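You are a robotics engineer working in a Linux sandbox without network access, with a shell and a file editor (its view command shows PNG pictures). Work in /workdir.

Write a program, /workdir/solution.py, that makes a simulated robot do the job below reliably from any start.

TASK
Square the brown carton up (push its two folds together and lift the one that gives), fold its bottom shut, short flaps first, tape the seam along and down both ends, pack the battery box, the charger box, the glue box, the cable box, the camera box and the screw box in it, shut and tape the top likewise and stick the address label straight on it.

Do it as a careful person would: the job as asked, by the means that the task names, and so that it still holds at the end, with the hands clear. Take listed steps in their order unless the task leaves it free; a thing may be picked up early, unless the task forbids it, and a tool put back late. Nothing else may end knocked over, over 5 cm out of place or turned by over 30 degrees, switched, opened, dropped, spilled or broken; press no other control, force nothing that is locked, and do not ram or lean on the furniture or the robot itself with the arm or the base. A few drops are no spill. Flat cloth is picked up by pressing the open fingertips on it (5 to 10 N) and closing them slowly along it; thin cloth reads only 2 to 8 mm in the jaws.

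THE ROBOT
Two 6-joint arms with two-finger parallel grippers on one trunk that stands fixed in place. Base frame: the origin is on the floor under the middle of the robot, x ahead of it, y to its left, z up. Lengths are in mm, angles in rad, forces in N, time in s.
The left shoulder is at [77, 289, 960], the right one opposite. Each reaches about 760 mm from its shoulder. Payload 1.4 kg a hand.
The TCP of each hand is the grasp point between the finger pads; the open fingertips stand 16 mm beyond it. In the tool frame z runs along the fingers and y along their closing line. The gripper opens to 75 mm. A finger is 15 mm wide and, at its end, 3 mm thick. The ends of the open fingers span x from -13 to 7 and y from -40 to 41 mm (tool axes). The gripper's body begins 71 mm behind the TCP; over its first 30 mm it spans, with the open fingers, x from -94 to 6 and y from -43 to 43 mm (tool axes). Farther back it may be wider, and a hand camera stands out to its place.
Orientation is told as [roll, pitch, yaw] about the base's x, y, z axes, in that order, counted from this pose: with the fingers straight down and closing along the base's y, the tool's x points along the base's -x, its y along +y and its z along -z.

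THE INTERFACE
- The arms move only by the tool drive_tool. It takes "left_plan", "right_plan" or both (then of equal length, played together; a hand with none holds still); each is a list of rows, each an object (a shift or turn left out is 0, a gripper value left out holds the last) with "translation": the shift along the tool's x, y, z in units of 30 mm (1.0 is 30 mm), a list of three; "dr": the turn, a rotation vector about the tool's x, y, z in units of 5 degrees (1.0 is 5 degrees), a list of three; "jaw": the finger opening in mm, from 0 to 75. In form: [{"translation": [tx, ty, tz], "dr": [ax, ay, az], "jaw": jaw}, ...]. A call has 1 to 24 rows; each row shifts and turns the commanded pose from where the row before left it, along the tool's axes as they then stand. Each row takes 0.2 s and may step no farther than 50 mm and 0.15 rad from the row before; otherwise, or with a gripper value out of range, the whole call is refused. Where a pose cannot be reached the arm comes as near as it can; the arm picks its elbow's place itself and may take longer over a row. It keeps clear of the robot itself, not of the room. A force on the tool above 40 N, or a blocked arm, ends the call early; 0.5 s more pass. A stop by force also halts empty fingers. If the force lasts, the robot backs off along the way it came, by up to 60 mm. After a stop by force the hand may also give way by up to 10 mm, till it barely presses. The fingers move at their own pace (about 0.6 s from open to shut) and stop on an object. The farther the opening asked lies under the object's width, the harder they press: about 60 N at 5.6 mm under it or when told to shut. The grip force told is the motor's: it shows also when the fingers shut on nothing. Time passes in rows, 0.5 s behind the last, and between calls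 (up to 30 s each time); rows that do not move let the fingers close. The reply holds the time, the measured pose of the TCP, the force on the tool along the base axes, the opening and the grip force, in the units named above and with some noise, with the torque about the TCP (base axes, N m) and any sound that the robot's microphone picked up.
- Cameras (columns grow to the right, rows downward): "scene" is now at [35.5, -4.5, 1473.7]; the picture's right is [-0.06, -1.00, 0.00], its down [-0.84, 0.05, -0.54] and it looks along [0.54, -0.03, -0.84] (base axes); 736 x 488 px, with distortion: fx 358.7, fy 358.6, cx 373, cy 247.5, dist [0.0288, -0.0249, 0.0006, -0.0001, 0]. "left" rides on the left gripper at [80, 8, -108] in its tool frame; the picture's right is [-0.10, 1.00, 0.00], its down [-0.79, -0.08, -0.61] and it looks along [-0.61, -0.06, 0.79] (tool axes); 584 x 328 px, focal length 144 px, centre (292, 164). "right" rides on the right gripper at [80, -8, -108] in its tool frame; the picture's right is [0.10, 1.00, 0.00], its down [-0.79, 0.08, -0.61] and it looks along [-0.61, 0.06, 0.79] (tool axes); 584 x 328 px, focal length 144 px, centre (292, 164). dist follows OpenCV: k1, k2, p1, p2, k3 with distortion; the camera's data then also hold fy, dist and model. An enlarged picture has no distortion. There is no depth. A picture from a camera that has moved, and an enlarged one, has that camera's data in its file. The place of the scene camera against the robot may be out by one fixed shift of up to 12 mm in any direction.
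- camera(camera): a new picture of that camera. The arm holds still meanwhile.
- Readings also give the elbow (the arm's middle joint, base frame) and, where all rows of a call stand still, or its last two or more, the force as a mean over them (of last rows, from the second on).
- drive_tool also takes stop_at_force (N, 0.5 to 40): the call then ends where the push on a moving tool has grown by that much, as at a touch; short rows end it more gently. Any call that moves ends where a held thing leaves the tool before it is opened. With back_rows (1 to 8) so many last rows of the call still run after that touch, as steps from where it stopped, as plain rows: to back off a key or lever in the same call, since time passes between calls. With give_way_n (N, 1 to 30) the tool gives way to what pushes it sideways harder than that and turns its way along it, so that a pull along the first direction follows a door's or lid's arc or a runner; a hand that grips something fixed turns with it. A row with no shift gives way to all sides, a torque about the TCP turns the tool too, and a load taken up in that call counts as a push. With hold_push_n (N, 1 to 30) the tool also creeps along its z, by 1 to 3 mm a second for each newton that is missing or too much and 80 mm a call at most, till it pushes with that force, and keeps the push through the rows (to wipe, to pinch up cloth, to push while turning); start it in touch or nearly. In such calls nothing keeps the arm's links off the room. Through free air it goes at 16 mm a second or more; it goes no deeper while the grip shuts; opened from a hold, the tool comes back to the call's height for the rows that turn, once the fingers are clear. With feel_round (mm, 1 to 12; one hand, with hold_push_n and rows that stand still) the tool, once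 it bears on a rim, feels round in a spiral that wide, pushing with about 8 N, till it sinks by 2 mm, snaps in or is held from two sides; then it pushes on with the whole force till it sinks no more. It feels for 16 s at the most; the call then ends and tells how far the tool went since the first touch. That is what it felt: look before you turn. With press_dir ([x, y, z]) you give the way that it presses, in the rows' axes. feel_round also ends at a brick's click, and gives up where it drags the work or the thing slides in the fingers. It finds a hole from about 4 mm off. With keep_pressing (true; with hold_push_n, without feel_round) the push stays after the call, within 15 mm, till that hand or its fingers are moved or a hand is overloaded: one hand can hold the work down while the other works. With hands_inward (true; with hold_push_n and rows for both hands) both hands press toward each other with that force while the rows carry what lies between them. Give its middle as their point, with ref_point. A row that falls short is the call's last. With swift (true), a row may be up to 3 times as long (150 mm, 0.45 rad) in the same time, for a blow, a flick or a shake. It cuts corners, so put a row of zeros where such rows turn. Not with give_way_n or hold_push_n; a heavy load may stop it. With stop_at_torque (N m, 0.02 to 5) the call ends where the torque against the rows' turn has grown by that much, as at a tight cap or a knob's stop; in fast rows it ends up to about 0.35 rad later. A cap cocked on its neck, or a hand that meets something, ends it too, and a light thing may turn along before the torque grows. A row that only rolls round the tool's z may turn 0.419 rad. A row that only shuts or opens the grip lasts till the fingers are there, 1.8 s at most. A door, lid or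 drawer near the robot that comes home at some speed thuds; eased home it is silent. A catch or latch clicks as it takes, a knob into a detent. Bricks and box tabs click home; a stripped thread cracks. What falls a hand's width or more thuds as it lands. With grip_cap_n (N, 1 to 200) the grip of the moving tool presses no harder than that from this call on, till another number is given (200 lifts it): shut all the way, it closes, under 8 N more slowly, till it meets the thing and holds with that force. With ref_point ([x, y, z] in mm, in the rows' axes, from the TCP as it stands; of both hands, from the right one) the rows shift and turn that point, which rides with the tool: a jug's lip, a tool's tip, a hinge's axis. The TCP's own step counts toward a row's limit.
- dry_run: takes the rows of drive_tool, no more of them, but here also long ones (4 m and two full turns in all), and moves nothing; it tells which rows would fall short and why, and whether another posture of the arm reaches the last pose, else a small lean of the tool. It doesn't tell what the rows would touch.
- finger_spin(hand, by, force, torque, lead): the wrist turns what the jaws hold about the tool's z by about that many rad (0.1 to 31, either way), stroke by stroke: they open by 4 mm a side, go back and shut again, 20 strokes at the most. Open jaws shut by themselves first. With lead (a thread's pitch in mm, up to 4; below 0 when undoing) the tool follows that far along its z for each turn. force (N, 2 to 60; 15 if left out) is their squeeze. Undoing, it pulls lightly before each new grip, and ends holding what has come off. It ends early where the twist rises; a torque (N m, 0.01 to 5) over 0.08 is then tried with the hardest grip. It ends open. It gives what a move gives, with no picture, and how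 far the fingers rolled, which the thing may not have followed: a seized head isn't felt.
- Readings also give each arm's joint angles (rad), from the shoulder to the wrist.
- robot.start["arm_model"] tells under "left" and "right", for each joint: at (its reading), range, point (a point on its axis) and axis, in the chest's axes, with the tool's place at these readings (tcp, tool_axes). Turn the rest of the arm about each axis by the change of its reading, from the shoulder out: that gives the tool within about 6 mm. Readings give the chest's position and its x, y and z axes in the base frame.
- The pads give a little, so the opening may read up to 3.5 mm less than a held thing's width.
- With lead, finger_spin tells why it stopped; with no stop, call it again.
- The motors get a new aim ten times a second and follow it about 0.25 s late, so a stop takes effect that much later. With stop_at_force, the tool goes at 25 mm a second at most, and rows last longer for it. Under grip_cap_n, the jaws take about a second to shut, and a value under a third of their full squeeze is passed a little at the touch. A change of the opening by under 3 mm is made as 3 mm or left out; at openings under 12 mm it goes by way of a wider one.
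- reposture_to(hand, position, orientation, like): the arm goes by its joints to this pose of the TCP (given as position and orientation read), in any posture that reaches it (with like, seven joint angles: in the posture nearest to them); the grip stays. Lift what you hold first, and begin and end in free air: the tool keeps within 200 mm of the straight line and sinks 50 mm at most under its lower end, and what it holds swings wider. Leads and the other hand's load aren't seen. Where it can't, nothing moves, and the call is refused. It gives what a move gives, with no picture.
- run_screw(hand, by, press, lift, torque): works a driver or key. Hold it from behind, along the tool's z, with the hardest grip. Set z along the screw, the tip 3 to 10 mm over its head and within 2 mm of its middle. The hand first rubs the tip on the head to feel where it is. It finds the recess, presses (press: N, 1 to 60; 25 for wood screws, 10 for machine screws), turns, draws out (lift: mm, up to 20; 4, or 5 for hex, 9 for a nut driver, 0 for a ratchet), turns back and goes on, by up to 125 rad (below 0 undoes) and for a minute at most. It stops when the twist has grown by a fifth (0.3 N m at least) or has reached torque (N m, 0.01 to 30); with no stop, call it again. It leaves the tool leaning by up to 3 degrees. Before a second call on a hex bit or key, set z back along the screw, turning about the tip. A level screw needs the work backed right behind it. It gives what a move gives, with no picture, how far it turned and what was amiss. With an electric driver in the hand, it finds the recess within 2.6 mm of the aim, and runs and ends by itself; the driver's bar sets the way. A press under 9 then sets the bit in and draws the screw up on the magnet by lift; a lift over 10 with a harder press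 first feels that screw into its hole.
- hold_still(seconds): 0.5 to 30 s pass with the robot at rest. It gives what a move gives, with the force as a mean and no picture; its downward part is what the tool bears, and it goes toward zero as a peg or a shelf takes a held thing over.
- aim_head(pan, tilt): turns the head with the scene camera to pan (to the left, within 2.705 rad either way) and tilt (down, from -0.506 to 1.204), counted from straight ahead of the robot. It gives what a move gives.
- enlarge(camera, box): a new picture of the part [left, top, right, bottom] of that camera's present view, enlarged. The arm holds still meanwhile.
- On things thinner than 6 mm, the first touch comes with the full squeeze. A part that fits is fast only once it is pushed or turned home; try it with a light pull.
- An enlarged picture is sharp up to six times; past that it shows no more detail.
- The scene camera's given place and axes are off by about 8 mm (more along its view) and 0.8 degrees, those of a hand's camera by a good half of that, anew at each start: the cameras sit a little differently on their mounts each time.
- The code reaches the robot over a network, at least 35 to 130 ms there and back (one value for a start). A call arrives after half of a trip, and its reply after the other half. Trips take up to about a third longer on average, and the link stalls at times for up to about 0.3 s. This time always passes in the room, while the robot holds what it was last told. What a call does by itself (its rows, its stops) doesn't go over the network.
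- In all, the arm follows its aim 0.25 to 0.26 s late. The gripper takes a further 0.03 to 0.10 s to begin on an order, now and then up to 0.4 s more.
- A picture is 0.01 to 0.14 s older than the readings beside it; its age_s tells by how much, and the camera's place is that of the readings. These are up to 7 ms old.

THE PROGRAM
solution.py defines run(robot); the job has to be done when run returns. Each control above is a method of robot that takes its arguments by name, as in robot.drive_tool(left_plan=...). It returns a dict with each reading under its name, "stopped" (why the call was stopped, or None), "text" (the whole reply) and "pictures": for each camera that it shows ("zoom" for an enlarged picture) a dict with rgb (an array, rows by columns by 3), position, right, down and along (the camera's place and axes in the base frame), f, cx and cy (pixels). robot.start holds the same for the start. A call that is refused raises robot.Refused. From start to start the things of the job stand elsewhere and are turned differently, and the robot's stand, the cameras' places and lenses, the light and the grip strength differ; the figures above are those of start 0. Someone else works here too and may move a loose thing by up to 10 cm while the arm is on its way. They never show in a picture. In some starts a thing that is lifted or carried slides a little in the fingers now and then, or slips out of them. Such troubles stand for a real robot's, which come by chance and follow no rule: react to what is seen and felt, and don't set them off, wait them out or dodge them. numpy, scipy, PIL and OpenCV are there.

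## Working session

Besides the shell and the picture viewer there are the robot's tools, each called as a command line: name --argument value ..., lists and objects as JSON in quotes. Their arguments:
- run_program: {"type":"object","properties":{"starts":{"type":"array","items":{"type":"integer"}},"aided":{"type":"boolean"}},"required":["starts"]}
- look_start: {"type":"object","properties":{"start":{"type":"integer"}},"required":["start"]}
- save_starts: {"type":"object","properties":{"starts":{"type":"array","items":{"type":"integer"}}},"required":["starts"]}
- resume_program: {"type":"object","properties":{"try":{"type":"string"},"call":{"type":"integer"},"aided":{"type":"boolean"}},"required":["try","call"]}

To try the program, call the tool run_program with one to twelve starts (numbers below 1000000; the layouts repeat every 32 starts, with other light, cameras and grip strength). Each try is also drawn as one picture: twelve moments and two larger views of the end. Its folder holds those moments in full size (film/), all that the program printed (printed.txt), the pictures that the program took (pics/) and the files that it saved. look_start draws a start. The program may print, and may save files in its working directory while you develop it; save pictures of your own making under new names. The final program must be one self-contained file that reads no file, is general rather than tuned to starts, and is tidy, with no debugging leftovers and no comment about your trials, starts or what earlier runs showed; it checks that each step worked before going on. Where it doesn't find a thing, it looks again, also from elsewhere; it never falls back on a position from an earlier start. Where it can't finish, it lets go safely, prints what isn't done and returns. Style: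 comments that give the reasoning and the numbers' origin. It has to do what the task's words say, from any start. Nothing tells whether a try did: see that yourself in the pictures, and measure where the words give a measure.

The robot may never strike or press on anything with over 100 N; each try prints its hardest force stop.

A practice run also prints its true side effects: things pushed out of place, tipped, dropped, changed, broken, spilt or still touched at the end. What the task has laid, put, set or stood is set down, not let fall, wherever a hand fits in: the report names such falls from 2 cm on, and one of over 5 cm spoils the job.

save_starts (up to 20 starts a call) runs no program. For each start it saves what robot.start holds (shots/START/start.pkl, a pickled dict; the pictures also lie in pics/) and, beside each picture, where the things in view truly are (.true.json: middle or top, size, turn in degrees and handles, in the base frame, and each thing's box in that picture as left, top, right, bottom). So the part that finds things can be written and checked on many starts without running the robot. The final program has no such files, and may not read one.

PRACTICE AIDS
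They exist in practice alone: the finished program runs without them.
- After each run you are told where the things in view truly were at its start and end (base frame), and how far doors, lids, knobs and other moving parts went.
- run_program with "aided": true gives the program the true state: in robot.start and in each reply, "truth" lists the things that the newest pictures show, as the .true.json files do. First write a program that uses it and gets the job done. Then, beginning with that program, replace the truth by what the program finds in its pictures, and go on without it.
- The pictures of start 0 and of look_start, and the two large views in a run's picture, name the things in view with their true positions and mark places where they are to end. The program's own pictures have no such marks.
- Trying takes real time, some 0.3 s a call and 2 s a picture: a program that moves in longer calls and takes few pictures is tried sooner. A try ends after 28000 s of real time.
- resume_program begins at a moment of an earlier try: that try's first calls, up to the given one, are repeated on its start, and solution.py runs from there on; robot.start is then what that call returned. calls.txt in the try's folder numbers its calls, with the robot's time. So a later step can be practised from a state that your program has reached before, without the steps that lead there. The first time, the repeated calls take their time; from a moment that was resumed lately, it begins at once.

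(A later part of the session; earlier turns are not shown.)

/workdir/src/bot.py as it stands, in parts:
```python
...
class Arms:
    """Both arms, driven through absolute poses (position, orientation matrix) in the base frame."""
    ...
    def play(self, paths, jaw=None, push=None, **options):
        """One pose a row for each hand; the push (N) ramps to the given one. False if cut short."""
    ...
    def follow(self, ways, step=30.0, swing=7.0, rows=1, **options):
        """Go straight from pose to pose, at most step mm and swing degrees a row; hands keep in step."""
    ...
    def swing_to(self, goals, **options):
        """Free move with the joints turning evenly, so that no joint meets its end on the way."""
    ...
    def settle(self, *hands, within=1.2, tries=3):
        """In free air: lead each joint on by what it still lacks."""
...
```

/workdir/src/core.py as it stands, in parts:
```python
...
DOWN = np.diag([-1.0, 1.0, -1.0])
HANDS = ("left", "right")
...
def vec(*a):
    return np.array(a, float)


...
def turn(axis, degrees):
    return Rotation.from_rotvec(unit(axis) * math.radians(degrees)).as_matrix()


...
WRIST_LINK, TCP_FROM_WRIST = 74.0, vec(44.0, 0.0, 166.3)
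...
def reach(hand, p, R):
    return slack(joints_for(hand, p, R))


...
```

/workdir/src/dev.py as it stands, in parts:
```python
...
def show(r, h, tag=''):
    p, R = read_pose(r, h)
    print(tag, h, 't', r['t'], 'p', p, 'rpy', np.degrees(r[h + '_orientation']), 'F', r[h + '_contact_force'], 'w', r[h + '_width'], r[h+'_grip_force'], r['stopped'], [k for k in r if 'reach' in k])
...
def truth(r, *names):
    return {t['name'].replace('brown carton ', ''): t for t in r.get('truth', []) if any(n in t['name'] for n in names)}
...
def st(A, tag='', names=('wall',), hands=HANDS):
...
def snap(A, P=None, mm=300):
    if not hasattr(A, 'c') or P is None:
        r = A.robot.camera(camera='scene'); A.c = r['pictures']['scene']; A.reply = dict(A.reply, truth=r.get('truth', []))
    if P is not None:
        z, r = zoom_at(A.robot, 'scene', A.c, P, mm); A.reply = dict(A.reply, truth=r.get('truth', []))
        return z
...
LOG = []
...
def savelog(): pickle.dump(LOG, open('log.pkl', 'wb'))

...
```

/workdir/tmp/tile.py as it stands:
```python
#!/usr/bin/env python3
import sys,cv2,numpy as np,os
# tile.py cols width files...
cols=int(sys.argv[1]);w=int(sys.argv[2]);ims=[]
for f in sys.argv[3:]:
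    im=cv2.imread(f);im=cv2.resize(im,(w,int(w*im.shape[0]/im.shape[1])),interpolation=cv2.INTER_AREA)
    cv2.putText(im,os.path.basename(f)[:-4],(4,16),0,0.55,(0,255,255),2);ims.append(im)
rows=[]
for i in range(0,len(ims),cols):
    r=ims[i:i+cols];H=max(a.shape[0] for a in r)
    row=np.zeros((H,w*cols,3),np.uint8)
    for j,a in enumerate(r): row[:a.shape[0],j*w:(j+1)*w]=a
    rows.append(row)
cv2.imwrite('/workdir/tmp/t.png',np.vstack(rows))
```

```bash
cd /workdir; cat src/core.py; cat src/bot.py
```

```text
import math
import re

import cv2
import numpy as np
from scipy.optimize import least_squares
from scipy.spatial.transform import Rotation

TABLE = 740.0
X, Y, Z = np.eye(3)
DOWN = np.diag([-1.0, 1.0, -1.0])
HANDS = ("left", "right")
SIDE = {"left": 1.0, "right": -1.0}


def vec(*a):
    return np.array(a, float)


def unit(v):
    return np.asarray(v, float) / np.linalg.norm(v)


def turn(axis, degrees):
    return Rotation.from_rotvec(unit(axis) * math.radians(degrees)).as_matrix()


def rotvec(R):
    return Rotation.from_matrix(R).as_rotvec()


def from_rotvec(v):
    return Rotation.from_rotvec(v).as_matrix()


def tool_axes(z, x):
    """Tool orientation with the fingers along z and the camera side toward x."""
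    z = unit(z)
    x = unit(x - z * (x @ z))
    return np.column_stack([x, np.cross(z, x), z])


def wrap(degrees, period=360.0):
    return (degrees + period / 2) % period - period / 2


# Link lengths and joint ranges as robot.start["arm_model"] gives them.
UPPER, FORE, FORE_BEND = 264.0, math.hypot(245, 60), math.atan2(60, 245)
WRIST_LINK, TCP_FROM_WRIST = 74.0, vec(44.0, 0.0, 166.3)
LOW = np.array([-2.583, -1.536, 0.035, -1.536, 0.035, -2.059])
HIGH = np.array([3.019, 2.059, 3.054, 1.536, 3.107, 2.059])


def joints_for(hand, p, R):
    """The six joint angles that put the TCP at this pose, elbow up; None beyond the arm's length."""
    s = -SIDE[hand]
    w = p - R @ TCP_FROM_WRIST - vec(60, 300 * SIDE[hand], 960)
    yaw = math.atan2(w[1], w[0])
    M = from_rotvec(-yaw * Z) @ R
    z = M[:, 2]
    swing = math.asin(np.clip(z[1], -1, 1))
    best = None
    for flip in (0, 1):
        pitch = math.atan2(-z[2], z[0]) + flip * math.pi
        sw = swing if not flip else wrap(math.pi - swing, 2 * math.pi)
        rest = (from_rotvec(pitch * Y) @ from_rotvec(sw * Z)).T @ M
        roll = math.atan2(rest[2, 1], rest[1, 1])
        r = math.hypot(w[0], w[1]) - 20 - WRIST_LINK * math.cos(pitch)
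        h = w[2] + WRIST_LINK * math.sin(pitch)
        d = math.hypot(r, h)
        c = (d * d - UPPER ** 2 - FORE ** 2) / (2 * UPPER * FORE)
        if abs(c) > 1:
            continue
        bend = math.acos(c)
        shoulder = math.atan2(r, h) - math.atan2(FORE * math.sin(bend), UPPER + FORE * math.cos(bend))
        elbow = bend + FORE_BEND
        wrist = wrap(pitch - shoulder - elbow + math.pi / 2, 2 * math.pi)
        q = np.array([s * yaw, shoulder, elbow, wrist, math.pi / 2 - s * sw, s * roll])
        if best is None or slack(q) > slack(best):
            best = q
    return best


def slack(q):
    """Distance (rad) of the tightest joint from its end; a nearly straight elbow counts as an end."""
    if q is None:
        return -1.0
    return float(min((q - LOW).min(), (HIGH - q).min(), q[2] - FORE_BEND - 0.15))


def reach(hand, p, R):
    return slack(joints_for(hand, p, R))


def pose_for(hand, q):
    s = -SIDE[hand]
    A = from_rotvec(s * q[0] * Z)
    pitch = q[1] + q[2] - math.pi / 2 + q[3]
    fore = q[1] + q[2] - FORE_BEND
    w = vec(20 + UPPER * math.sin(q[1]) + FORE * math.sin(fore) + WRIST_LINK * math.cos(pitch), 0,
            UPPER * math.cos(q[1]) + FORE * math.cos(fore) - WRIST_LINK * math.sin(pitch))
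    R = A @ from_rotvec(pitch * Y) @ from_rotvec(s * (math.pi / 2 - q[4]) * Z) @ from_rotvec(s * q[5] * X) @ tool_axes(X, -Z)
    return vec(60, 300 * SIDE[hand], 960) + A @ w + R @ TCP_FROM_WRIST, R


def read_pose(reply, hand):
    return np.array(reply[hand + "_position"], float), Rotation.from_euler("xyz", reply[hand + "_orientation"]).as_matrix() @ DOWN


def read_joints(reply, hand):
    return np.delete(np.array(reply[hand + "_joint angles"], float), 2)


def jacobian(hand, q):
    """Rows: TCP shift (m) and turn (rad) per rad of each joint."""
    p, R = pose_for(hand, q)
    cols = []
    for dq in np.eye(6) * 1e-5:
        p1, R1 = pose_for(hand, q + dq)
        cols.append(np.r_[(p1 - p) / 1000, rotvec(R1 @ R.T)] / 1e-5)
    return np.array(cols).T


class Failed(Exception):
    """A step could not be done; the text says which."""


def blend(a, b, t):
    return a[0] + (b[0] - a[0]) * t, a[1] @ from_rotvec(rotvec(a[1].T @ b[1]) * t)


def apart(a, b):
    """Distance (mm) and angle (degrees) between two poses."""
    return float(np.linalg.norm(a[0] - b[0])), math.degrees(np.linalg.norm(rotvec(a[1].T @ b[1])))


# Each joint is a spring (N m per rad) with dry friction (the lag in rad at which it starts to move).
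STIFFNESS = vec(80, 80, 80, 10, 10, 10)
STICTION = vec(5, 11, 8, 8, 7, 6) / 1000
TRIM_LIMIT = vec(25, 35, 35, 70, 70, 70) / 1000


class Arm:
    """One arm's wanted pose, and the command that makes the soft joints arrive there."""

    def __init__(self, hand, reply):
        self.hand = hand
        self.push = np.zeros(3)
        self.load = (0.0, np.zeros(3))
        self.restart(reply)

    def restart(self, reply):
        self.goal = self.sent = read_pose(reply, self.hand)
        self.q = read_joints(reply, self.hand)
        self.drag, self.trim, self.push = np.zeros(6), np.zeros(6), np.zeros(3)

    def command(self, pose, push):
        q = joints_for(self.hand, *pose)
        if q is None:
            raise Failed(f"the {self.hand} hand cannot reach {np.round(pose[0])}")
        self.drag = np.clip(self.drag + (q - self.q) / 0.008, -1, 1)
        self.goal, self.q, self.push = pose, q, push
        lead = self.drag * STICTION + self.trim
        weight, centre = self.load
        if weight or push.any():
            wrench = np.r_[push + weight * Z, np.cross(pose[1] @ centre / 1000, weight * Z)]
            lead = lead + jacobian(self.hand, q).T @ wrench / STIFFNESS
        return pose_for(self.hand, np.clip(q + lead, LOW + 0.004, HIGH - 0.004))


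class Arms:
    """Both arms, driven through absolute poses (position, orientation matrix) in the base frame."""

    def __init__(self, robot):
        self.robot = robot
        self.reply = robot.start
        self.arm = {h: Arm(h, robot.start) for h in HANDS}

    def pose(self, hand):
        return read_pose(self.reply, hand)

    def goal(self, hand):
        return self.arm[hand].goal

    def width(self, hand):
        return float(self.reply[hand + "_width"])

    def lag(self, hand):
        return self.goal(hand)[0] - self.pose(hand)[0]

    def force(self, hand):
        """Force (N) that the hand puts on the world, from how far its springs are wound up."""
        arm, q = self.arm[hand], read_joints(self.reply, hand)
        torque = (joints_for(hand, *arm.sent) - q - arm.drag * STICTION - arm.trim) * STIFFNESS
        J = jacobian(hand, q)[:3].T
        w = 1 / (STICTION * STIFFNESS + 0.1)
        return np.linalg.lstsq(J * w[:, None], torque * w, rcond=None)[0] - arm.load[0] * Z

    def play(self, paths, jaw=None, push=None, **options):
        """One pose a row for each hand; the push (N) ramps to the given one. False if cut short."""
        count = len(next(iter(paths.values())))
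        sent, source = {h: [] for h in paths}, []
        ramps = {h: (self.arm[h].push, np.array((push or {}).get(h, self.arm[h].push), float)) for h in paths}
        for i in range(count):
            a = {h: sent[h][-1] if sent[h] else self.arm[h].sent for h in paths}
            b = {h: self.arm[h].command(paths[h][i], f0 + (f1 - f0) * (i + 1) / count) for h, (f0, f1) in ramps.items()}
            n = max(1, *(math.ceil(max(d / 48, t / 8.4)) for d, t in (apart(a[h], b[h]) for h in paths)))
            source += [i] * n
            for h in paths:
                sent[h] += [blend(a[h], b[h], (k + 1) / n) for k in range(n)]
        for first in range(0, len(source), 24):
            plans, before = {}, {h: self.arm[h].sent for h in paths}
            for hand in paths:
                p, R = before[hand]
                rows = []
                for p1, R1 in sent[hand][first:first + 24]:
                    rows.append({"translation": (R.T @ (p1 - p) / 30).tolist(),
                                 "dr": (np.degrees(rotvec(R.T @ R1)) / 5).tolist()})
                    p, R = p1, R1
                if jaw and hand in jaw:
                    rows[0]["jaw"] = float(jaw[hand])
                plans[hand + "_plan"] = rows
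                self.arm[hand].sent = (p, R)
            self.reply = self.robot.drive_tool(**plans, **options)
            short = {h: str(v) for h in paths for k, v in self.reply.items() if k.startswith(h) and "out of reach" in k}
            if self.reply["stopped"]:
                print("   cut short:", self.reply["stopped"])
                for hand in paths:
                    self.arm[hand].restart(self.reply)
                return False
            if short:
                print("   cut short:", short)
                row = first + min(int(re.search(r"row (\d+)", text)[1]) for text in short.values()) - 1
                for hand in paths:
                    arm, last = self.arm[hand], sent[hand][row]
                    earlier = sent[hand][row - 1] if row > first else before[hand]
                    missed = re.search(r"short by ([\d.]+) mm", short.get(hand, ""))
                    back = min(1.0, float(missed[1]) / max(apart(earlier, last)[0], 1e-3)) if missed else 0.0
                    arm.restart(self.reply)
                    arm.sent = blend(last, earlier, back)
                return False
        return True

    def follow(self, ways, step=30.0, swing=7.0, rows=1, **options):
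        """Go straight from pose to pose, at most step mm and swing degrees a row; hands keep in step."""
        paths = {h: [] for h in ways}
        last = {h: self.goal(h) for h in ways}
        for i in range(len(next(iter(ways.values())))):
            n = max(rows, *(math.ceil(max(d / step, t / swing) - 1e-6) for d, t in (apart(last[h], w[i]) for h, w in ways.items())))
            for h, w in ways.items():
                paths[h] += [blend(last[h], w[i], (k + 1) / n) for k in range(n)]
                last[h] = w[i]
        return self.play(paths, **options)

    def line(self, hand, p, R=None, jaw=None, push=None, **options):
        R = self.goal(hand)[1] if R is None else R
        return self.follow({hand: [(np.array(p, float), R)]}, jaw=None if jaw is None else {hand: jaw},
                           push=None if push is None else {hand: push}, **options)

    def shift(self, hand, by, **options):
        return self.line(hand, self.goal(hand)[0] + by, **options)

    def swing_to(self, goals, **options):
        """Free move with the joints turning evenly, so that no joint meets its end on the way."""
        ends = {h: joints_for(h, *goal) for h, goal in goals.items()}
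        for hand, q in ends.items():
            if slack(q) < 0:
                raise Failed(f"the {hand} hand cannot reach {np.round(goals[hand][0])}")
            self.arm[hand].trim = np.zeros(6)
        n = 1
        while True:
            paths = {h: [pose_for(h, self.arm[h].q + (q - self.arm[h].q) * k / n) for k in range(n + 1)] for h, q in ends.items()}
            if all(d < 38 and t < 7.2 for path in paths.values() for d, t in map(apart, path, path[1:])):
                return self.play({h: path[1:] for h, path in paths.items()}, **options)
            n += 1

    def settle(self, *hands, within=1.2, tries=3):
        """In free air: lead each joint on by what it still lacks."""
        for _ in range(tries):
            off = [h for h in hands if np.any(np.array(apart(self.pose(h), self.goal(h))) > (within, max(0.6, within / 2)))]
            if not off:
                return
            for hand in off:
                arm = self.arm[hand]
                lack = arm.q - read_joints(self.reply, hand)
                lack[np.abs(lack) < (0.0015, 0.0015, 0.0015, 0.003, 0.003, 0.005)] = 0
                back = lack * arm.drag < 0
                arm.trim = np.clip(arm.trim + np.where(back, lack / 2, lack), -TRIM_LIMIT, TRIM_LIMIT)
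                arm.drag = np.where(lack != 0, np.sign(lack) * np.where(back, 0.6, 1), arm.drag)
            self.play({h: [self.goal(h)] for h in off})

    def grip(self, hand, jaw, **options):
        self.play({hand: [self.goal(hand)]}, jaw={hand: jaw}, **options)
        return self.width(hand)
```

```bash
cd /workdir; cat src/dev.py; cat tmp/e3.py; cat chk.sh build.sh; cat tmp/mock.py
```

```text
import pickle
np.set_printoptions(precision=2, suppress=True, linewidth=200)
def rows_between(p, R, p1, R1, n, jaw=None):
    out = []; rv = rotvec(R.T @ R1) / n
    for i in range(n):
        row = dict(translation=[float(v) for v in R.T @ (p1 - p) / n / 30], dr=[float(v) for v in np.degrees(rv) / 5])
        if jaw is not None: row['jaw'] = jaw
        out.append(row)
        R = R @ from_rotvec(rv)
    return out
def show(r, h, tag=''):
    p, R = read_pose(r, h)
    print(tag, h, 't', r['t'], 'p', p, 'rpy', np.degrees(r[h + '_orientation']), 'F', r[h + '_contact_force'], 'w', r[h + '_width'], r[h+'_grip_force'], r['stopped'], [k for k in r if 'reach' in k])
def project(c, P):
    d = np.asarray(P, float) - c['position']
    return np.stack([c['cx'] + c['f'] * (d @ c['right']) / (d @ c['along']), c['cy'] + c['f'] * (d @ c['down']) / (d @ c['along'])], -1)
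def zoom_at(robot, cam, c, P, mm, name=None):
    H, W = c['rgb'].shape[:2]
    u, v = project(c, P)
    w = mm * c['f'] / ((np.asarray(P) - c['position']) @ c['along'])
    w = min(max(w, W / 12), W / 2); hh = w * H / W
    u = np.clip(u, w, W - w); v = np.clip(v, hh, H - hh)
    z = robot.enlarge(camera=cam, box=[int(u - w), int(v - hh), int(u + w), int(v + hh)])
    return z['pictures']['zoom'], z
def truth(r, *names):
    return {t['name'].replace('brown carton ', ''): t for t in r.get('truth', []) if any(n in t['name'] for n in names)}
def show_truth(r, *names):
    for k, t in truth(r, *names).items():
        print('   T', k, {a: b for a, b in t.items() if a in ('centre', 'top', 'yaw', 'tilt', 'now', 'handles', 'pivot', 'axis', 'foot_top_z')})
def st(A, tag='', names=('wall',), hands=HANDS):
    r = A.reply
    s = f"{tag} t={r['t']:.0f} "
    for h in hands:
        p, R = A.pose(h)
        s += f"{h[0]}:p{np.round(p).astype(int)} lag{np.round(A.lag(h)).astype(int)} F{np.round(A.force(h),0).astype(int)} w{A.width(h):.1f} "
    for k, t in truth(r, *names).items():
        s += f"|{k.replace('bottom','B').replace('top','T').replace(' flap','')} " + (f"{t['now']:.0f}" if 'now' in t else f"{t.get('centre', t.get('top'))} {t['yaw']} {t.get('tilt','')}")
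    print(s)
def snap(A, P=None, mm=300):
    if not hasattr(A, 'c') or P is None:
        r = A.robot.camera(camera='scene'); A.c = r['pictures']['scene']; A.reply = dict(A.reply, truth=r.get('truth', []))
    if P is not None:
        z, r = zoom_at(A.robot, 'scene', A.c, P, mm); A.reply = dict(A.reply, truth=r.get('truth', []))
        return z
def tcp(tip, R): return tip - R @ vec(-3, 0, 16)
LOG = []
_play = Arms.play
def _logged(self, paths, **k):
    ok = _play(self, paths, **k)
    LOG.append(({h:self.arm[h].sent for h in HANDS}, {a: b for a, b in self.reply.items() if a not in ('pictures', 'text')}, ok))
    return ok
Arms.play = _logged
def savelog(): pickle.dump(LOG, open('log.pkl', 'wb'))

def frame(A):
    t=truth(A.reply,'inside')['inside'];K=turn(Z,t['yaw']+90)
    o=np.array(t['top'])+K@vec(45,0,0);o[2]=0
    return o,K
def tipz(A,h): p,R=A.pose(h); return (p+R@vec(-3,0,16))[2]
def run(robot):
    A=Arms(robot)
    C=vec(490,-150,800)
    RL=turn(Y,-12)@turn(X,-25)@turn(Z,-90)@DOWN; RR=turn(Y,-15)@turn(X,28)@DOWN
    tl=lambda p:p-RL@vec(3,0,16)
    A.swing_to({'left':(vec(400,100,900),DOWN),'right':(tcp(vec(490,-415,830),RR),RR)},jaw={'left':0,'right':0})
    snap(A,C,350)
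    o,K=frame(A);P=lambda y,z,x=0:o+K@vec(x,y,z)
    A.swing_to({'left':(tl(P(-15,800,-160)),RL)})
    A.follow({'left':[(tl(P(-15,760,-160)),RL)],'right':[(tcp(P(-310,760),RR),RR)]})
    A.settle(*HANDS)
    A.follow({'left':[(tl(P(-15,738,-160)),RL)],'right':[(tcp(P(-310,738),RR),RR)]},step=4);st(A,'table')
    zl=(A.pose('left')[0]+RL@vec(3,0,16))[2];zr=tipz(A,'right');print(zl,zr)
    A.line('left',tl(P(-15,zl+6,-160)));A.settle('left')
    A.line('left',tl(P(-15,zl+6,-122)),step=4);st(A,'in',('wall','inside'))
    A.line('left',tl(P(-15,zl+2,-121)),push=vec(1,0,-14),rows=5);st(A,'press',('wall','inside'));print((A.pose('left')[0]+RL@vec(3,0,16))[2]-zl)
    o,K=frame(A)
    A.line('right',tcp(P(-310,zr),RR),RR,step=10)
    A.line('right',tcp(P(-290,zr),RR),RR,push=2*Y,step=4);st(A,'in',('wall','inside'))
    def at(th):
        t=math.radians(th)
        fold=P(-120-172*math.cos(t),zr+4+172*math.sin(t))
        tip=fold+RR[:,2]*min(8+th/3,25)
        A.line('right',tcp(tip,RR),RR,push=vec(0,2.5 if th<30 else 1,1.5*math.cos(t)),step=6);st(A,th,('wall','inside'))
    for th in [5,10,15,20,30,40,50,60,70,80,90]: at(th)
    snap(A,C,350)
    def release():
        A.shift('right',vec(0,-120,0),push=0*Z,step=5);st(A,'rel',('wall','inside'))
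        for i in range(2):
            A.reply=robot.hold_still(seconds=3);st(A,'wait',('wall','inside'))
    release()
    snap(A,C,350)
    savelog()
#!/bin/bash
# chk.sh start file : build dev program and mock it
cd /workdir; n=$1; shift; ./build.sh src/core.py src/bot.py src/dev.py "$@"; python3 tmp/mock.py $n 2>&1| grep -E '!!|Error|Failed|line [0-9]+, in run' | head -8
#!/bin/bash
cd /workdir; cat "$@" > solution.py; python3 -c "import ast;ast.parse(open('solution.py').read())"
import sys,pickle,runpy,json,numpy as np
from scipy.spatial.transform import Rotation as Rot
sys.path.insert(0,'/workdir/src')
import core
class Mock:
    class Refused(Exception): pass
    def __init__(s,n):
        s.start=pickle.load(open(f'/workdir/shots/{n%32}/start.pkl','rb'))
        T={}
        for c in ['scene','left','right']:
            for t in json.load(open(f'/workdir/shots/{n%32}/pics/000_{c}.true.json'))['things']: T[t['name']]=t
        s.start['truth']=list(T.values())
        s.r=dict(s.start);s.n=0
        s.P={h:core.read_pose(s.start,h) for h in core.HANDS}
    def drive_tool(s,left_plan=None,right_plan=None,**k):
        s.n+=1;r=dict(s.r)
        for h,pl in (('left',left_plan),('right',right_plan)):
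            if not pl: continue
            assert len(pl)<=24
            p,R=s.P[h];said=False
            for i,row in enumerate(pl):
                t=np.array(row.get('translation',[0,0,0]))*30;d=np.radians(np.array(row.get('dr',[0,0,0]))*5)
                assert np.linalg.norm(t)<=50 and np.linalg.norm(d)<=.15,(t,d)
                p=p+R@t;R=R@core.from_rotvec(d)
                if 'jaw' in row: r[h+'_width']=row['jaw']
                if core.reach(h,p,R)<0 and not said: print('!!! call',s.n,h,'row',i,'unreachable',p.round(),core.joints_for(h,p,R));said=True
            s.P[h]=(p,R)
            q=core.joints_for(h,p,R)
            if q is not None: r[h+'_joint angles']=list(np.insert(q,2,0))
            r[h+'_position']=list(p);r[h+'_orientation']=list(Rot.from_matrix(R@core.DOWN.T).as_euler('xyz'))
        s.r=r;return r
    def __getattr__(s,name):
        def f(**k):
            s.n+=1
            r=dict(s.r);r['pictures']=dict(r['pictures']);r['pictures']['zoom']=r['pictures']['scene'];return r
        return f
if __name__=='__main__':
    import os;os.chdir('/workdir/tmp')
    runpy.run_path('/workdir/solution.py')['run'](Mock(int(sys.argv[1])))
```

View /workdir/start0/pics/000_scene.png

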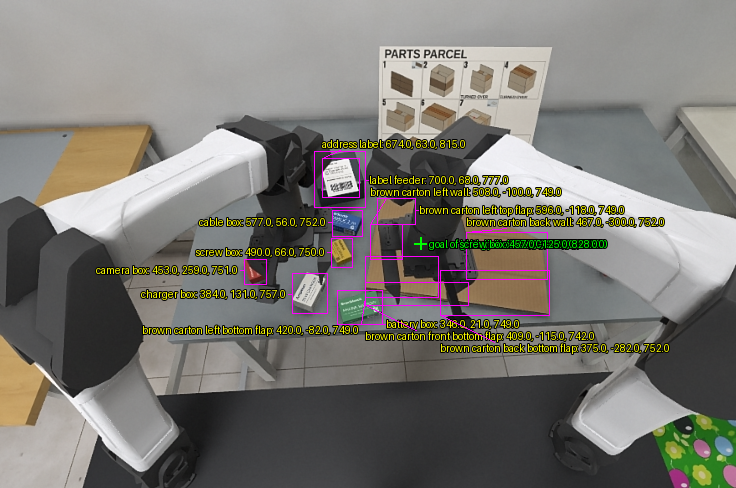

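```bash
cd /workdir; ls runs/015_start25 runs/015_start25/*/; cat runs/015_start25/printed.txt | head -60; cat shots/25/pics/000_scene.true.json | python3 -c "
import json,sys
for t in json.load(sys.stdin)['things']: print(t)"
```

```text
runs/015_start25:
calls.txt
film
film.png
log.pkl
pics
printed.txt
solution.py

runs/015_start25/film/:
00_0s.png
01_3s.png
02_9s.png
03_14s.png
04_19s.png
05_25s.png
06_25s.png
07_31s.png
08_38s.png
09_43s.png
10_50s.png
11_50s.png

runs/015_start25/pics/:
000_left.json
000_left.png
000_right.json
000_right.png
000_scene.json
000_scene.png
002_scene.json
002_scene.png
003_zoom.json
003_zoom.png
035_zoom.json
035_zoom.png
041_zoom.json
041_zoom.png
table t=12 l:p[ 327 -119  767] lag[  0   3 -13] F[ 2 -2 -6] w0.0 r:p[ 487 -424  756] lag[-4  2 -5] F[ 0  1 -2] w0.0 |back wall 178|left wall 2
751.4758062850959 743.0505371682357
in t=18 l:p[ 362 -114  777] lag[ 3 -1 -4] F[ 1 -1 -2] w0.0 r:p[ 487 -424  756] lag[-4  2 -5] F[ 0  1 -2] w0.0 |inside [460.0, -104.0, 828.0] -94.0 |left wall 2|back wall 178
press t=19 l:p[ 358 -110  766] lag[ 7 -6  2] F[  2  -1 -15] w0.0 r:p[ 487 -424  756] lag[-4  2 -5] F[ 0  1 -2] w0.0 |inside [460.0, -104.0, 828.0] -94.0 |left wall 2|back wall 178
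-0.39999999999997726
in t=22 l:p[ 358 -110  766] lag[ 8 -6  3] F[  2  -1 -15] w0.0 r:p[ 480 -405  757] lag[-2  1 -1] F[ 0  3 -2] w0.0 |inside [460.0, -104.0, 828.0] -94.0 |back wall 178|left wall 2
5 t=23 l:p[ 358 -110  766] lag[ 7 -6  3] F[  2  -1 -15] w0.0 r:p[ 481 -404  765] lag[0 3 2] F[0 3 1] w0.0 |inside [460.0, -103.0, 829.0] -94.0 |back wall 176|left wall 4
10 t=24 l:p[ 358 -110  766] lag[ 7 -6  3] F[  2  -1 -15] w0.0 r:p[ 481 -402  777] lag[-1  4  3] F[0 3 1] w0.0 |inside [460.0, -103.0, 829.0] -94.0 |back wall 172|left wall 8
15 t=25 l:p[ 359 -110  766] lag[ 7 -6  3] F[  2  -1 -15] w0.0 r:p[ 482 -399  790] lag[-1  5  4] F[0 4 1] w0.0 |inside [460.0, -103.0, 829.0] -94.0 |back wall 167|left wall 13
20 t=26 l:p[ 359 -110  766] lag[ 7 -6  2] F[  2  -1 -15] w0.0 r:p[ 485 -396  797] lag[-3  8 10] F[0 4 2] w0.0 |inside [460.0, -102.0, 831.0] -93.0 |back wall 166|left wall 14
30 t=28 l:p[ 358 -108  764] lag[ 8 -8  5] F[  2  -1 -14] w0.0 r:p[ 483 -371  829] lag[ 0 -4  2] F[0 0 1] w0.0 |inside [464.0, -94.0, 829.0] -92.0 |back wall 178|left wall 2
40 t=30 l:p[ 358 -108  764] lag[ 8 -8  5] F[  2  -1 -14] w0.0 r:p[ 488 -353  854] lag[-3 -3 -2] F[0 1 0] w0.0 |inside [464.0, -94.0, 829.0] -92.0 |back wall 178|left wall 2
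50 t=31 l:p[ 358 -108  764] lag[ 8 -8  5] F[  2  -1 -14] w0.0 r:p[ 490 -328  873] lag[-2 -5 -2] F[0 0 0] w0.0 |inside [464.0, -94.0, 829.0] -92.0 |back wall 178|left wall 2
60 t=33 l:p[ 358 -108  764] lag[ 8 -8  5] F[  2  -1 -14] w0.0 r:p[ 490 -304  888] lag[ 0 -5  0] F[0 0 0] w0.0 |inside [464.0, -94.0, 829.0] -92.0 |back wall 178|left wall 2
70 t=34 l:p[ 358 -108  764] lag[ 8 -8  5] F[  2  -1 -14] w0.0 r:p[ 490 -275  898] lag[ 1 -6  2] F[0 0 0] w0.0 |inside [464.0, -94.0, 829.0] -92.0 |back wall 178|left wall 2
80 t=36 l:p[ 358 -108  764] lag[ 8 -8  5] F[  2  -1 -14] w0.0 r:p[ 493 -247  906] lag[ 1 -6  2] F[0 0 0] w0.0 |inside [464.0, -94.0, 829.0] -92.0 |left wall 2|back wall 178
90 t=38 l:p[ 358 -108  764] lag[ 8 -8  5] F[  2  -1 -14] w0.0 r:p[ 495 -217  909] lag[ 1 -5  2] F[0 0 0] w0.0 |inside [464.0, -94.0, 829.0] -92.0 |left wall 2|back wall 178
rel t=43 l:p[ 358 -108  764] lag[ 8 -8  5] F[  2  -1 -14] w0.0 r:p[ 496 -344  911] lag[ 0  2 -1] F[ 0  1 -1] w0.0 |inside [464.0, -94.0, 829.0] -92.0 |left wall 2|back wall 178
wait t=47 l:p[ 358 -108  764] lag[ 8 -8  5] F[  2  -1 -14] w0.0 r:p[ 496 -345  911] lag[ 0  2 -1] F[ 0  1 -1] w0.0 |inside [464.0, -94.0, 829.0] -92.0 |left wall 2|back wall 178
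wait t=50 l:p[ 358 -108  764] lag[ 8 -8  5] F[  2  -1 -14] w0.0 r:p[ 496 -345  911] lag[0 2 0] F[ 0  1 -1] w0.0 |inside [464.0, -94.0, 829.0] -92.0 |left wall 2|back wall 178
{'name': 'battery box', 'centre': [387.0, 116.0, 749.0], 'size': [88.0, 52.0, 18.0], 'yaw': -144.0, 'tilt': 0, 'foot_top_z': [740.0, 758.0], 'box': [328, 277, 368, 323]}
{'name': 'brown carton inside', 'top': [445.0, -105.0, 828.0], 'size': [228.0, 158.0], 'yaw': -90.0}
{'name': 'charger box', 'centre': [601.0, 267.0, 757.0], 'size': [72.0, 46.0, 34.0], 'yaw': 140.0, 'tilt': 0, 'foot_top_z': [740.0, 774.0]}
{'name': 'glue box', 'centre': [444.0, 211.0, 753.0], 'size': [104.0, 30.0, 26.0], 'yaw': -178.0, 'tilt': 0, 'foot_top_z': [740.0, 766.0], 'box': [298, 248, 321, 295]}
{'name': 'cable box', 'centre': [515.0, 85.0, 752.0], 'size': [84.0, 44.0, 24.0], 'yaw': -2.0, 'tilt': 0, 'foot_top_z': [740.0, 764.0], 'box': [356, 233, 381, 270]}
{'name': 'camera box', 'centre': [432.0, 336.0, 751.0], 'size': [56.0, 42.0, 22.0], 'yaw': -15.0, 'tilt': 0, 'foot_top_z': [740.0, 762.0], 'box': [238, 255, 270, 286]}
{'name': 'screw box', 'centre': [550.0, 158.0, 750.0], 'size': [58.0, 38.0, 20.0], 'yaw': -67.0, 'tilt': 0, 'foot_top_z': [740.0, 760.0], 'box': [331, 225, 349, 247]}
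{'name': 'address label', 'centre': [665.0, 150.0, 815.0], 'size': [76.0, 114.0, 0.0], 'yaw': -90.0, 'tilt': 0, 'foot_top_z': [814.0, 816.0], 'box': [336, 165, 369, 198]}
{'name': 'brown carton left bottom flap', 'centre': [400.0, -70.0, 749.0], 'handles': [[365.0, -97.0, 750.0]], 'moves': 'turns', 'axis': [0.0, -1.0, 0.03], 'pivot': [443.0, -70.0, 749.0], 'now': 0.0, 'shut_open': [90.0, 0.0], 'box': [394, 282, 474, 327]}
{'name': 'brown carton front bottom flap', 'centre': [396.0, -105.0, 742.0], 'handles': [[361.0, -66.0, 742.0]], 'moves': 'turns', 'axis': [0.0, 1.0, 0.0], 'pivot': [439.0, -105.0, 742.0], 'now': 0.0, 'shut_open': [90.0, 0.0], 'box': [394, 293, 507, 335]}
{'name': 'brown carton left wall', 'centre': [490.0, -70.0, 749.0], 'moves': 'turns', 'axis': [-1.0, 0.0, 0.0], 'pivot': [490.0, -155.0, 750.0], 'now': 2.0, 'shut_open': [90.0, 0.0], 'box': [396, 248, 474, 290]}
{'name': 'brown carton back bottom flap', 'centre': [396.0, -275.0, 752.0], 'handles': [[362.0, -314.0, 752.0]], 'moves': 'turns', 'axis': [0.0, -1.0, 0.0], 'pivot': [439.0, -275.0, 752.0], 'now': 0.0, 'shut_open': [90.0, 0.0], 'box': [476, 291, 595, 343]}
{'name': 'brown carton back wall', 'centre': [490.0, -275.0, 752.0], 'moves': 'turns', 'axis': [-1.0, 0.0, 0.0], 'pivot': [490.0, -395.0, 750.0], 'now': 178.0, 'shut_open': [90.0, 0.0], 'box': [473, 257, 589, 305]}
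{'name': 'brown carton left top flap', 'centre': [580.0, -70.0, 749.0], 'handles': [[615.0, -70.0, 749.0]], 'moves': 'turns', 'axis': [0.0, 1.0, -0.03], 'pivot': [537.0, -70.0, 749.0], 'now': 0.0, 'shut_open': [90.0, 0.0], 'box': [401, 219, 458, 252]}
{'name': 'brown carton front top flap', 'centre': [584.0, -105.0, 742.0], 'handles': [[619.0, -105.0, 742.0]], 'moves': 'turns', 'axis': [0.0, -1.0, 0.0], 'pivot': [541.0, -105.0, 742.0], 'now': 0.0, 'shut_open': [90.0, 0.0]}
{'name': 'brown carton back top flap', 'centre': [584.0, -275.0, 752.0], 'handles': [[619.0, -275.0, 752.0]], 'moves': 'turns', 'axis': [0.0, 1.0, 0.0], 'pivot': [541.0, -275.0, 752.0], 'now': 0.0, 'shut_open': [90.0, 0.0], 'box': [520, 228, 578, 263]}
```

```bash
cd /workdir; python3 -c "
import pickle
L=pickle.load(open('runs/015_start25/log.pkl','rb'))
for s,r,ok in L:
    T={t['name'].replace('brown carton ',''):t for t in r.get('truth',[])}
    print(round(r['t']),{k.replace(' flap','').replace('bottom','B'):(t.get('now'),t.get('pivot')) for k,t in T.items() if 'bottom' in k})
" | sed -n 6,18p; python3 tmp/tile.py 2 736 runs/015_start25/film/04*.png runs/015_start25/film/05*.png runs/015_start25/pics/003_zoom.png runs/015_start25/pics/035_zoom.png
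```

```text
10 {'front B': (0.0, [439.0, -105.0, 742.0]), 'left B': (0.0, [443.0, -70.0, 749.0]), 'back B': (0.0, [439.0, -275.0, 752.0])}
12 {'front B': (0.0, [439.0, -105.0, 742.0]), 'left B': (0.0, [443.0, -70.0, 749.0]), 'back B': (0.0, [439.0, -275.0, 752.0])}
13 {'front B': (0.0, [439.0, -105.0, 742.0]), 'left B': (0.0, [443.0, -70.0, 749.0]), 'back B': (0.0, [439.0, -275.0, 752.0])}
14 {'front B': (0.0, [439.0, -105.0, 742.0]), 'left B': (0.0, [443.0, -70.0, 749.0]), 'back B': (0.0, [439.0, -275.0, 752.0])}
14 {'front B': (0.0, [439.0, -105.0, 742.0]), 'left B': (0.0, [443.0, -70.0, 749.0]), 'back B': (0.0, [439.0, -275.0, 752.0])}
15 {'front B': (0.0, [439.0, -105.0, 742.0]), 'left B': (0.0, [443.0, -70.0, 749.0]), 'back B': (0.0, [439.0, -275.0, 752.0])}
18 {'front B': (0.0, [454.0, -103.0, 742.0]), 'left B': (0.1, [460.0, -68.0, 749.0]), 'back B': (0.0, [442.0, -273.0, 752.0])}
19 {'front B': (-0.1, [454.0, -103.0, 742.0]), 'left B': (0.1, [460.0, -68.0, 749.0]), 'back B': (0.0, [442.0, -273.0, 752.0])}
20 {'front B': (-0.1, [454.0, -103.0, 742.0]), 'left B': (0.1, [460.0, -68.0, 749.0]), 'back B': (0.0, [442.0, -273.0, 752.0])}
22 {'front B': (-0.1, [454.0, -103.0, 742.0]), 'left B': (0.1, [460.0, -68.0, 749.0]), 'back B': (0.0, [442.0, -273.0, 752.0])}
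23 {'front B': (-0.1, [454.0, -103.0, 742.0]), 'left B': (0.1, [460.0, -68.0, 752.0]), 'back B': (0.0, [443.0, -272.0, 759.0])}
24 {'front B': (-0.1, [454.0, -103.0, 742.0]), 'left B': (0.1, [460.0, -67.0, 758.0]), 'back B': (0.0, [443.0, -271.0, 770.0])}
25 {'front B': (-0.1, [454.0, -102.0, 742.0]), 'left B': (0.1, [460.0, -65.0, 764.0]), 'back B': (0.0, [444.0, -268.0, 783.0])}
```

View /workdir/tmp/t.png

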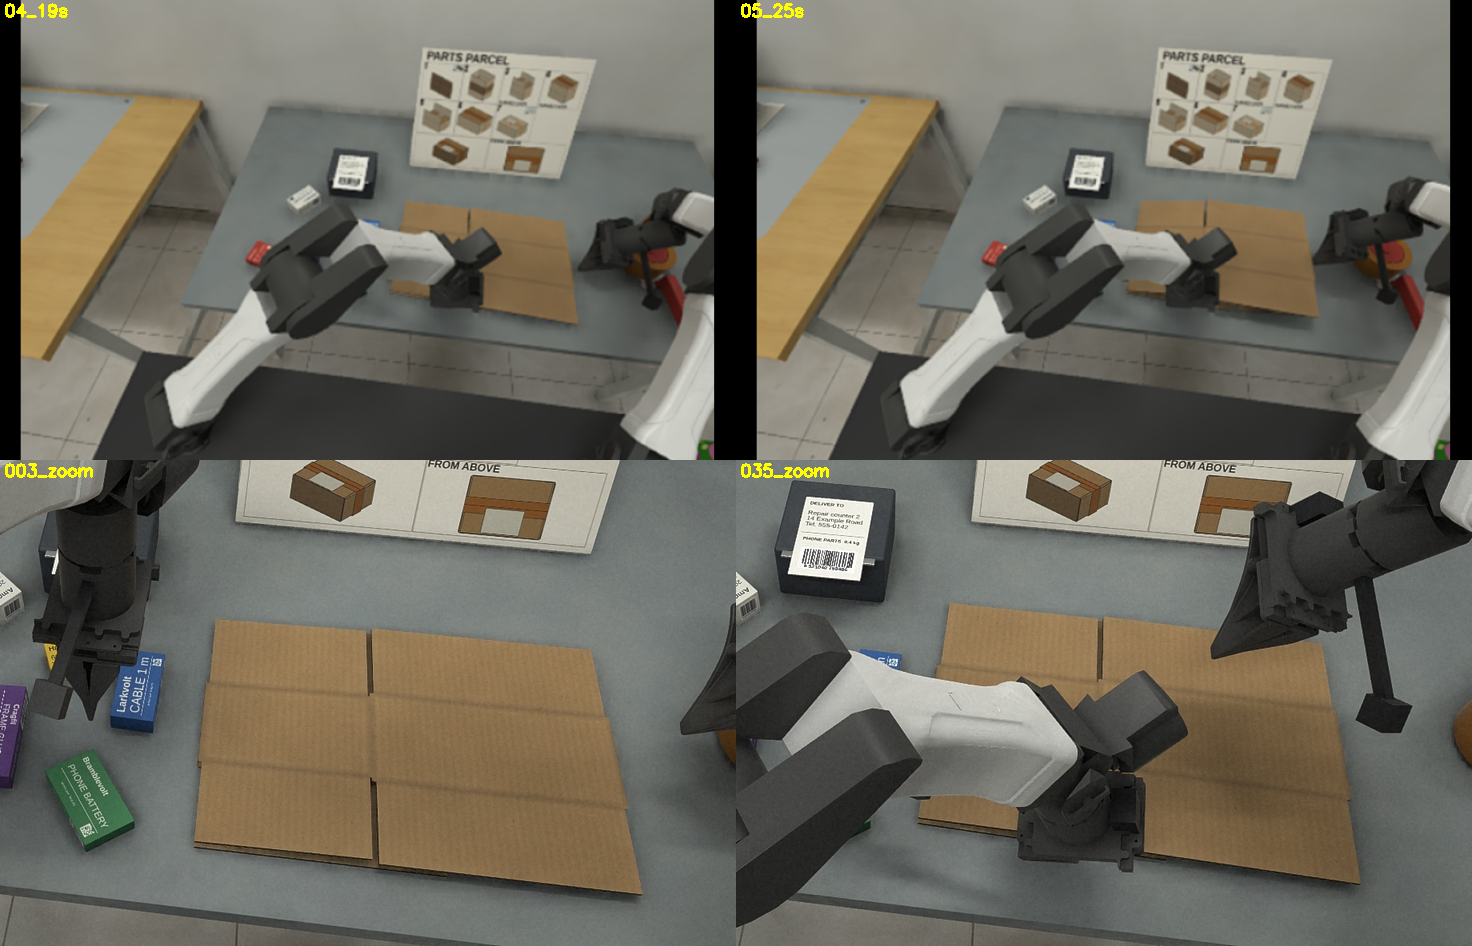

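```bash
cd /workdir; for R in 015_start25 012_start26; do python3 -c "
import pickle
L=pickle.load(open('runs/$R/log.pkl','rb'))
for s,r,ok in L:
    T={t['name'].replace('brown carton ',''):t for t in r.get('truth',[])}
    print(round(r['t']),{k.replace(' flap','').replace('bottom','B'):(t.get('now'),t.get('pivot')) for k,t in T.items() if k in('front bottom flap','left bottom flap','left wall')})
" | sed -n 17,24p; done; cat tmp/map.py
```

```text
24 {'front B': (-0.1, [454.0, -103.0, 742.0]), 'left B': (0.1, [460.0, -67.0, 758.0]), 'left wall': (8.4, [502.0, -154.0, 769.0])}
25 {'front B': (-0.1, [454.0, -102.0, 742.0]), 'left B': (0.1, [460.0, -65.0, 764.0]), 'left wall': (12.8, [502.0, -151.0, 782.0])}
26 {'front B': (-0.3, [455.0, -101.0, 744.0]), 'left B': (1.1, [461.0, -64.0, 768.0]), 'left wall': (13.9, [503.0, -149.0, 788.0])}
28 {'front B': (-0.1, [458.0, -94.0, 742.0]), 'left B': (0.4, [463.0, -59.0, 749.0]), 'left wall': (2.0, [507.0, -146.0, 750.0])}
30 {'front B': (-0.1, [458.0, -94.0, 742.0]), 'left B': (0.4, [463.0, -59.0, 749.0]), 'left wall': (2.0, [507.0, -146.0, 750.0])}
31 {'front B': (-0.1, [458.0, -94.0, 742.0]), 'left B': (0.4, [463.0, -59.0, 749.0]), 'left wall': (2.0, [507.0, -146.0, 750.0])}
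33 {'front B': (-0.1, [458.0, -94.0, 742.0]), 'left B': (0.4, [463.0, -59.0, 749.0]), 'left wall': (2.0, [507.0, -146.0, 750.0])}
34 {'front B': (-0.1, [458.0, -94.0, 742.0]), 'left B': (0.4, [463.0, -59.0, 749.0]), 'left wall': (2.0, [507.0, -146.0, 750.0])}
24 {'front B': (-0.1, [353.0, -158.0, 742.0]), 'left B': (0.3, [357.0, -123.0, 750.0]), 'left wall': (3.1, [403.0, -209.0, 753.0])}
25 {'front B': (-0.1, [353.0, -158.0, 742.0]), 'left B': (0.3, [358.0, -122.0, 755.0]), 'left wall': (6.5, [403.0, -207.0, 763.0])}
26 {'front B': (-0.1, [354.0, -157.0, 742.0]), 'left B': (0.3, [358.0, -120.0, 763.0]), 'left wall': (11.6, [404.0, -204.0, 778.0])}
27 {'front B': (-0.2, [354.0, -157.0, 742.0]), 'left B': (1.0, [358.0, -118.0, 767.0]), 'left wall': (14.4, [405.0, -201.0, 787.0])}
28 {'front B': (0.1, [360.0, -116.0, 742.0]), 'left B': (0.0, [364.0, -81.0, 749.0]), 'left wall': (2.0, [410.0, -166.0, 750.0])}
30 {'front B': (0.1, [360.0, -116.0, 742.0]), 'left B': (0.0, [364.0, -81.0, 749.0]), 'left wall': (2.0, [410.0, -166.0, 750.0])}
31 {'front B': (0.1, [360.0, -116.0, 742.0]), 'left B': (0.0, [364.0, -81.0, 749.0]), 'left wall': (2.0, [410.0, -166.0, 750.0])}
32 {'front B': (0.1, [360.0, -116.0, 742.0]), 'left B': (0.0, [364.0, -81.0, 749.0]), 'left wall': (2.0, [410.0, -166.0, 750.0])}
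import sys;sys.path.insert(0,'src')
from core import *
def m(name,R,hand='right'):
    print(name)
    print('   z\\x',' '.join('%4d'%x for x in range(150,801,50)))
    for z in range(1200,740,-50):
        print('%6d'%z,' '.join(('%4d'%(100*s) if (s:=reach(hand,vec(x,-300,z),R))>0 else '   .') for x in range(150,801,50)))
for t in (-30,0,30,60,90): m(f'tilt fwd {t}',turn(Y,-t)@DOWN)
```

```bash
cd /workdir
python3 - <<'E'
import json,glob
for n in (25,26,12):
  for c in ['scene','right']:
    for t in json.load(open(f'/workdir/shots/{n}/pics/000_{c}.true.json'))['things']:
        if 'gun' in t['name'] or 'tape' in t['name']: print(n,c,t)
E
python3 - <<'E'
import pickle
L=pickle.load(open('/workdir/runs/015_start25/log.pkl','rb'))
print([t for t in L[8][1]['truth'] if 'carton' not in t['name'] and 'box' not in t['name']])
print(L[8][1].keys())
E
grep -n "gun" -i tmp/e*.py | head
```

```text
[{'name': 'address label', 'centre': [665.0, 150.0, 815.0], 'size': [76.0, 114.0, 0.0], 'yaw': -90.0, 'tilt': 0, 'foot_top_z': [814.0, 816.0]}, {'name': 'red tape gun', 'centre': [499.0, -573.0, 769.0], 'size': [307.0, 125.0, 58.0], 'yaw': 5.0, 'tilt': 0, 'foot_top_z': [740.0, 798.0], 'handles': [[407.0, -598.0, 769.0]]}]
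dict_keys(['stopped', 't', 'left_position', 'left_orientation', 'left_contact_force', 'left_moment', 'left_width', 'left_grip_force', 'left_joint angles', 'left_elbow', 'right_position', 'right_orientation', 'right_contact_force', 'right_moment', 'right_width', 'right_grip_force', 'right_joint angles', 'right_elbow', "left joints allow a turn about the tool's z of", 'chest position', 'chest axes', 'head pan, tilt', 'truth'])
tmp/e2.py:7:    show_truth(r,'gun')
tmp/e2.py:37:    pickle.dump(keep,open('gunpics.pkl','wb'))
```

```bash
cd /workdir; cat > tmp/cal1.py <<'E'
def grab_R(hand, yaw, p, tilt=0):
    best = max((turn(Z, yaw + k) @ turn(Y, -tilt) @ DOWN for k in (0, 180)), key=lambda R: reach(hand, p, R))
    return best
def run(robot):
    A=Arms(robot)
    A.swing_to({'left':(vec(330,330,950),DOWN),'right':(vec(330,-400,950),DOWN)},jaw={'left':75,'right':75})
    snap(A)
    T=truth(A.reply,'box','gun')
    b=min((t for k,t in T.items() if 'box' in k and t['size'][1]<47),key=lambda t:np.linalg.norm(np.array(t['centre'][:2])-(400,250)));g=T['red tape gun']
    print(b,g)
    pb=vec(*b['centre'][:2],762);pg=np.array(g['handles'][0])
    Rb=grab_R('left',b['yaw'],pb);Rg=turn(Z,g['yaw'])@DOWN
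    A.swing_to({'left':(pb+100*Z,Rb),'right':(pg+100*Z,Rg)})
    A.follow({'left':[(pb+40*Z,Rb)],'right':[(pg+50*Z,Rg)]});A.settle(*HANDS)
    A.follow({'left':[(pb,Rb)],'right':[(pg,Rg)]},step=10);A.settle(*HANDS)
    A.play({'left':[(pb,Rb)],'right':[(pg,Rg)]},jaw={'left':0,'right':0});st(A,'grip',(b['name'],'gun'))
    A.follow({'left':[(pb+150*Z,Rb)],'right':[(pg+150*Z,Rg)]},step=15);st(A,'lift',(b['name'],'gun'))
    show(A.reply,'right');print(A.reply['right_moment'])
    snap(A);robot.camera(camera='left');robot.camera(camera='right');snap(A)
    rng=np.random.default_rng(1);print('CAL',len(LOG))
    for i in range(50):
        G={}
        for h in HANDS:
            while True:
                if h=='left':
                    p=vec(rng.uniform(300,560),rng.uniform(0,420),rng.uniform(880,1050));R=turn(Z,rng.uniform(-110,60))@turn(Y,-rng.uniform(-10,70))@turn(X,rng.uniform(-40,40))@DOWN
                else:
                    p=vec(rng.uniform(300,450),rng.uniform(-560,-330),rng.uniform(930,1050));R=turn(Z,rng.uniform(-40,30))@turn(Y,-rng.uniform(-15,50))@turn(X,rng.uniform(-60,60))@DOWN
                if reach(h,p,R)>0.15 and (p-R@TCP_FROM_WRIST)[0]>200: break
            G[h]=(p,R)
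        A.swing_to(G)
    savelog()
E
./chk.sh 25 tmp/cal1.py
```

```text
  File "/workdir/solution.py", line 362, in run
KeyError: 'red tape gun'
```

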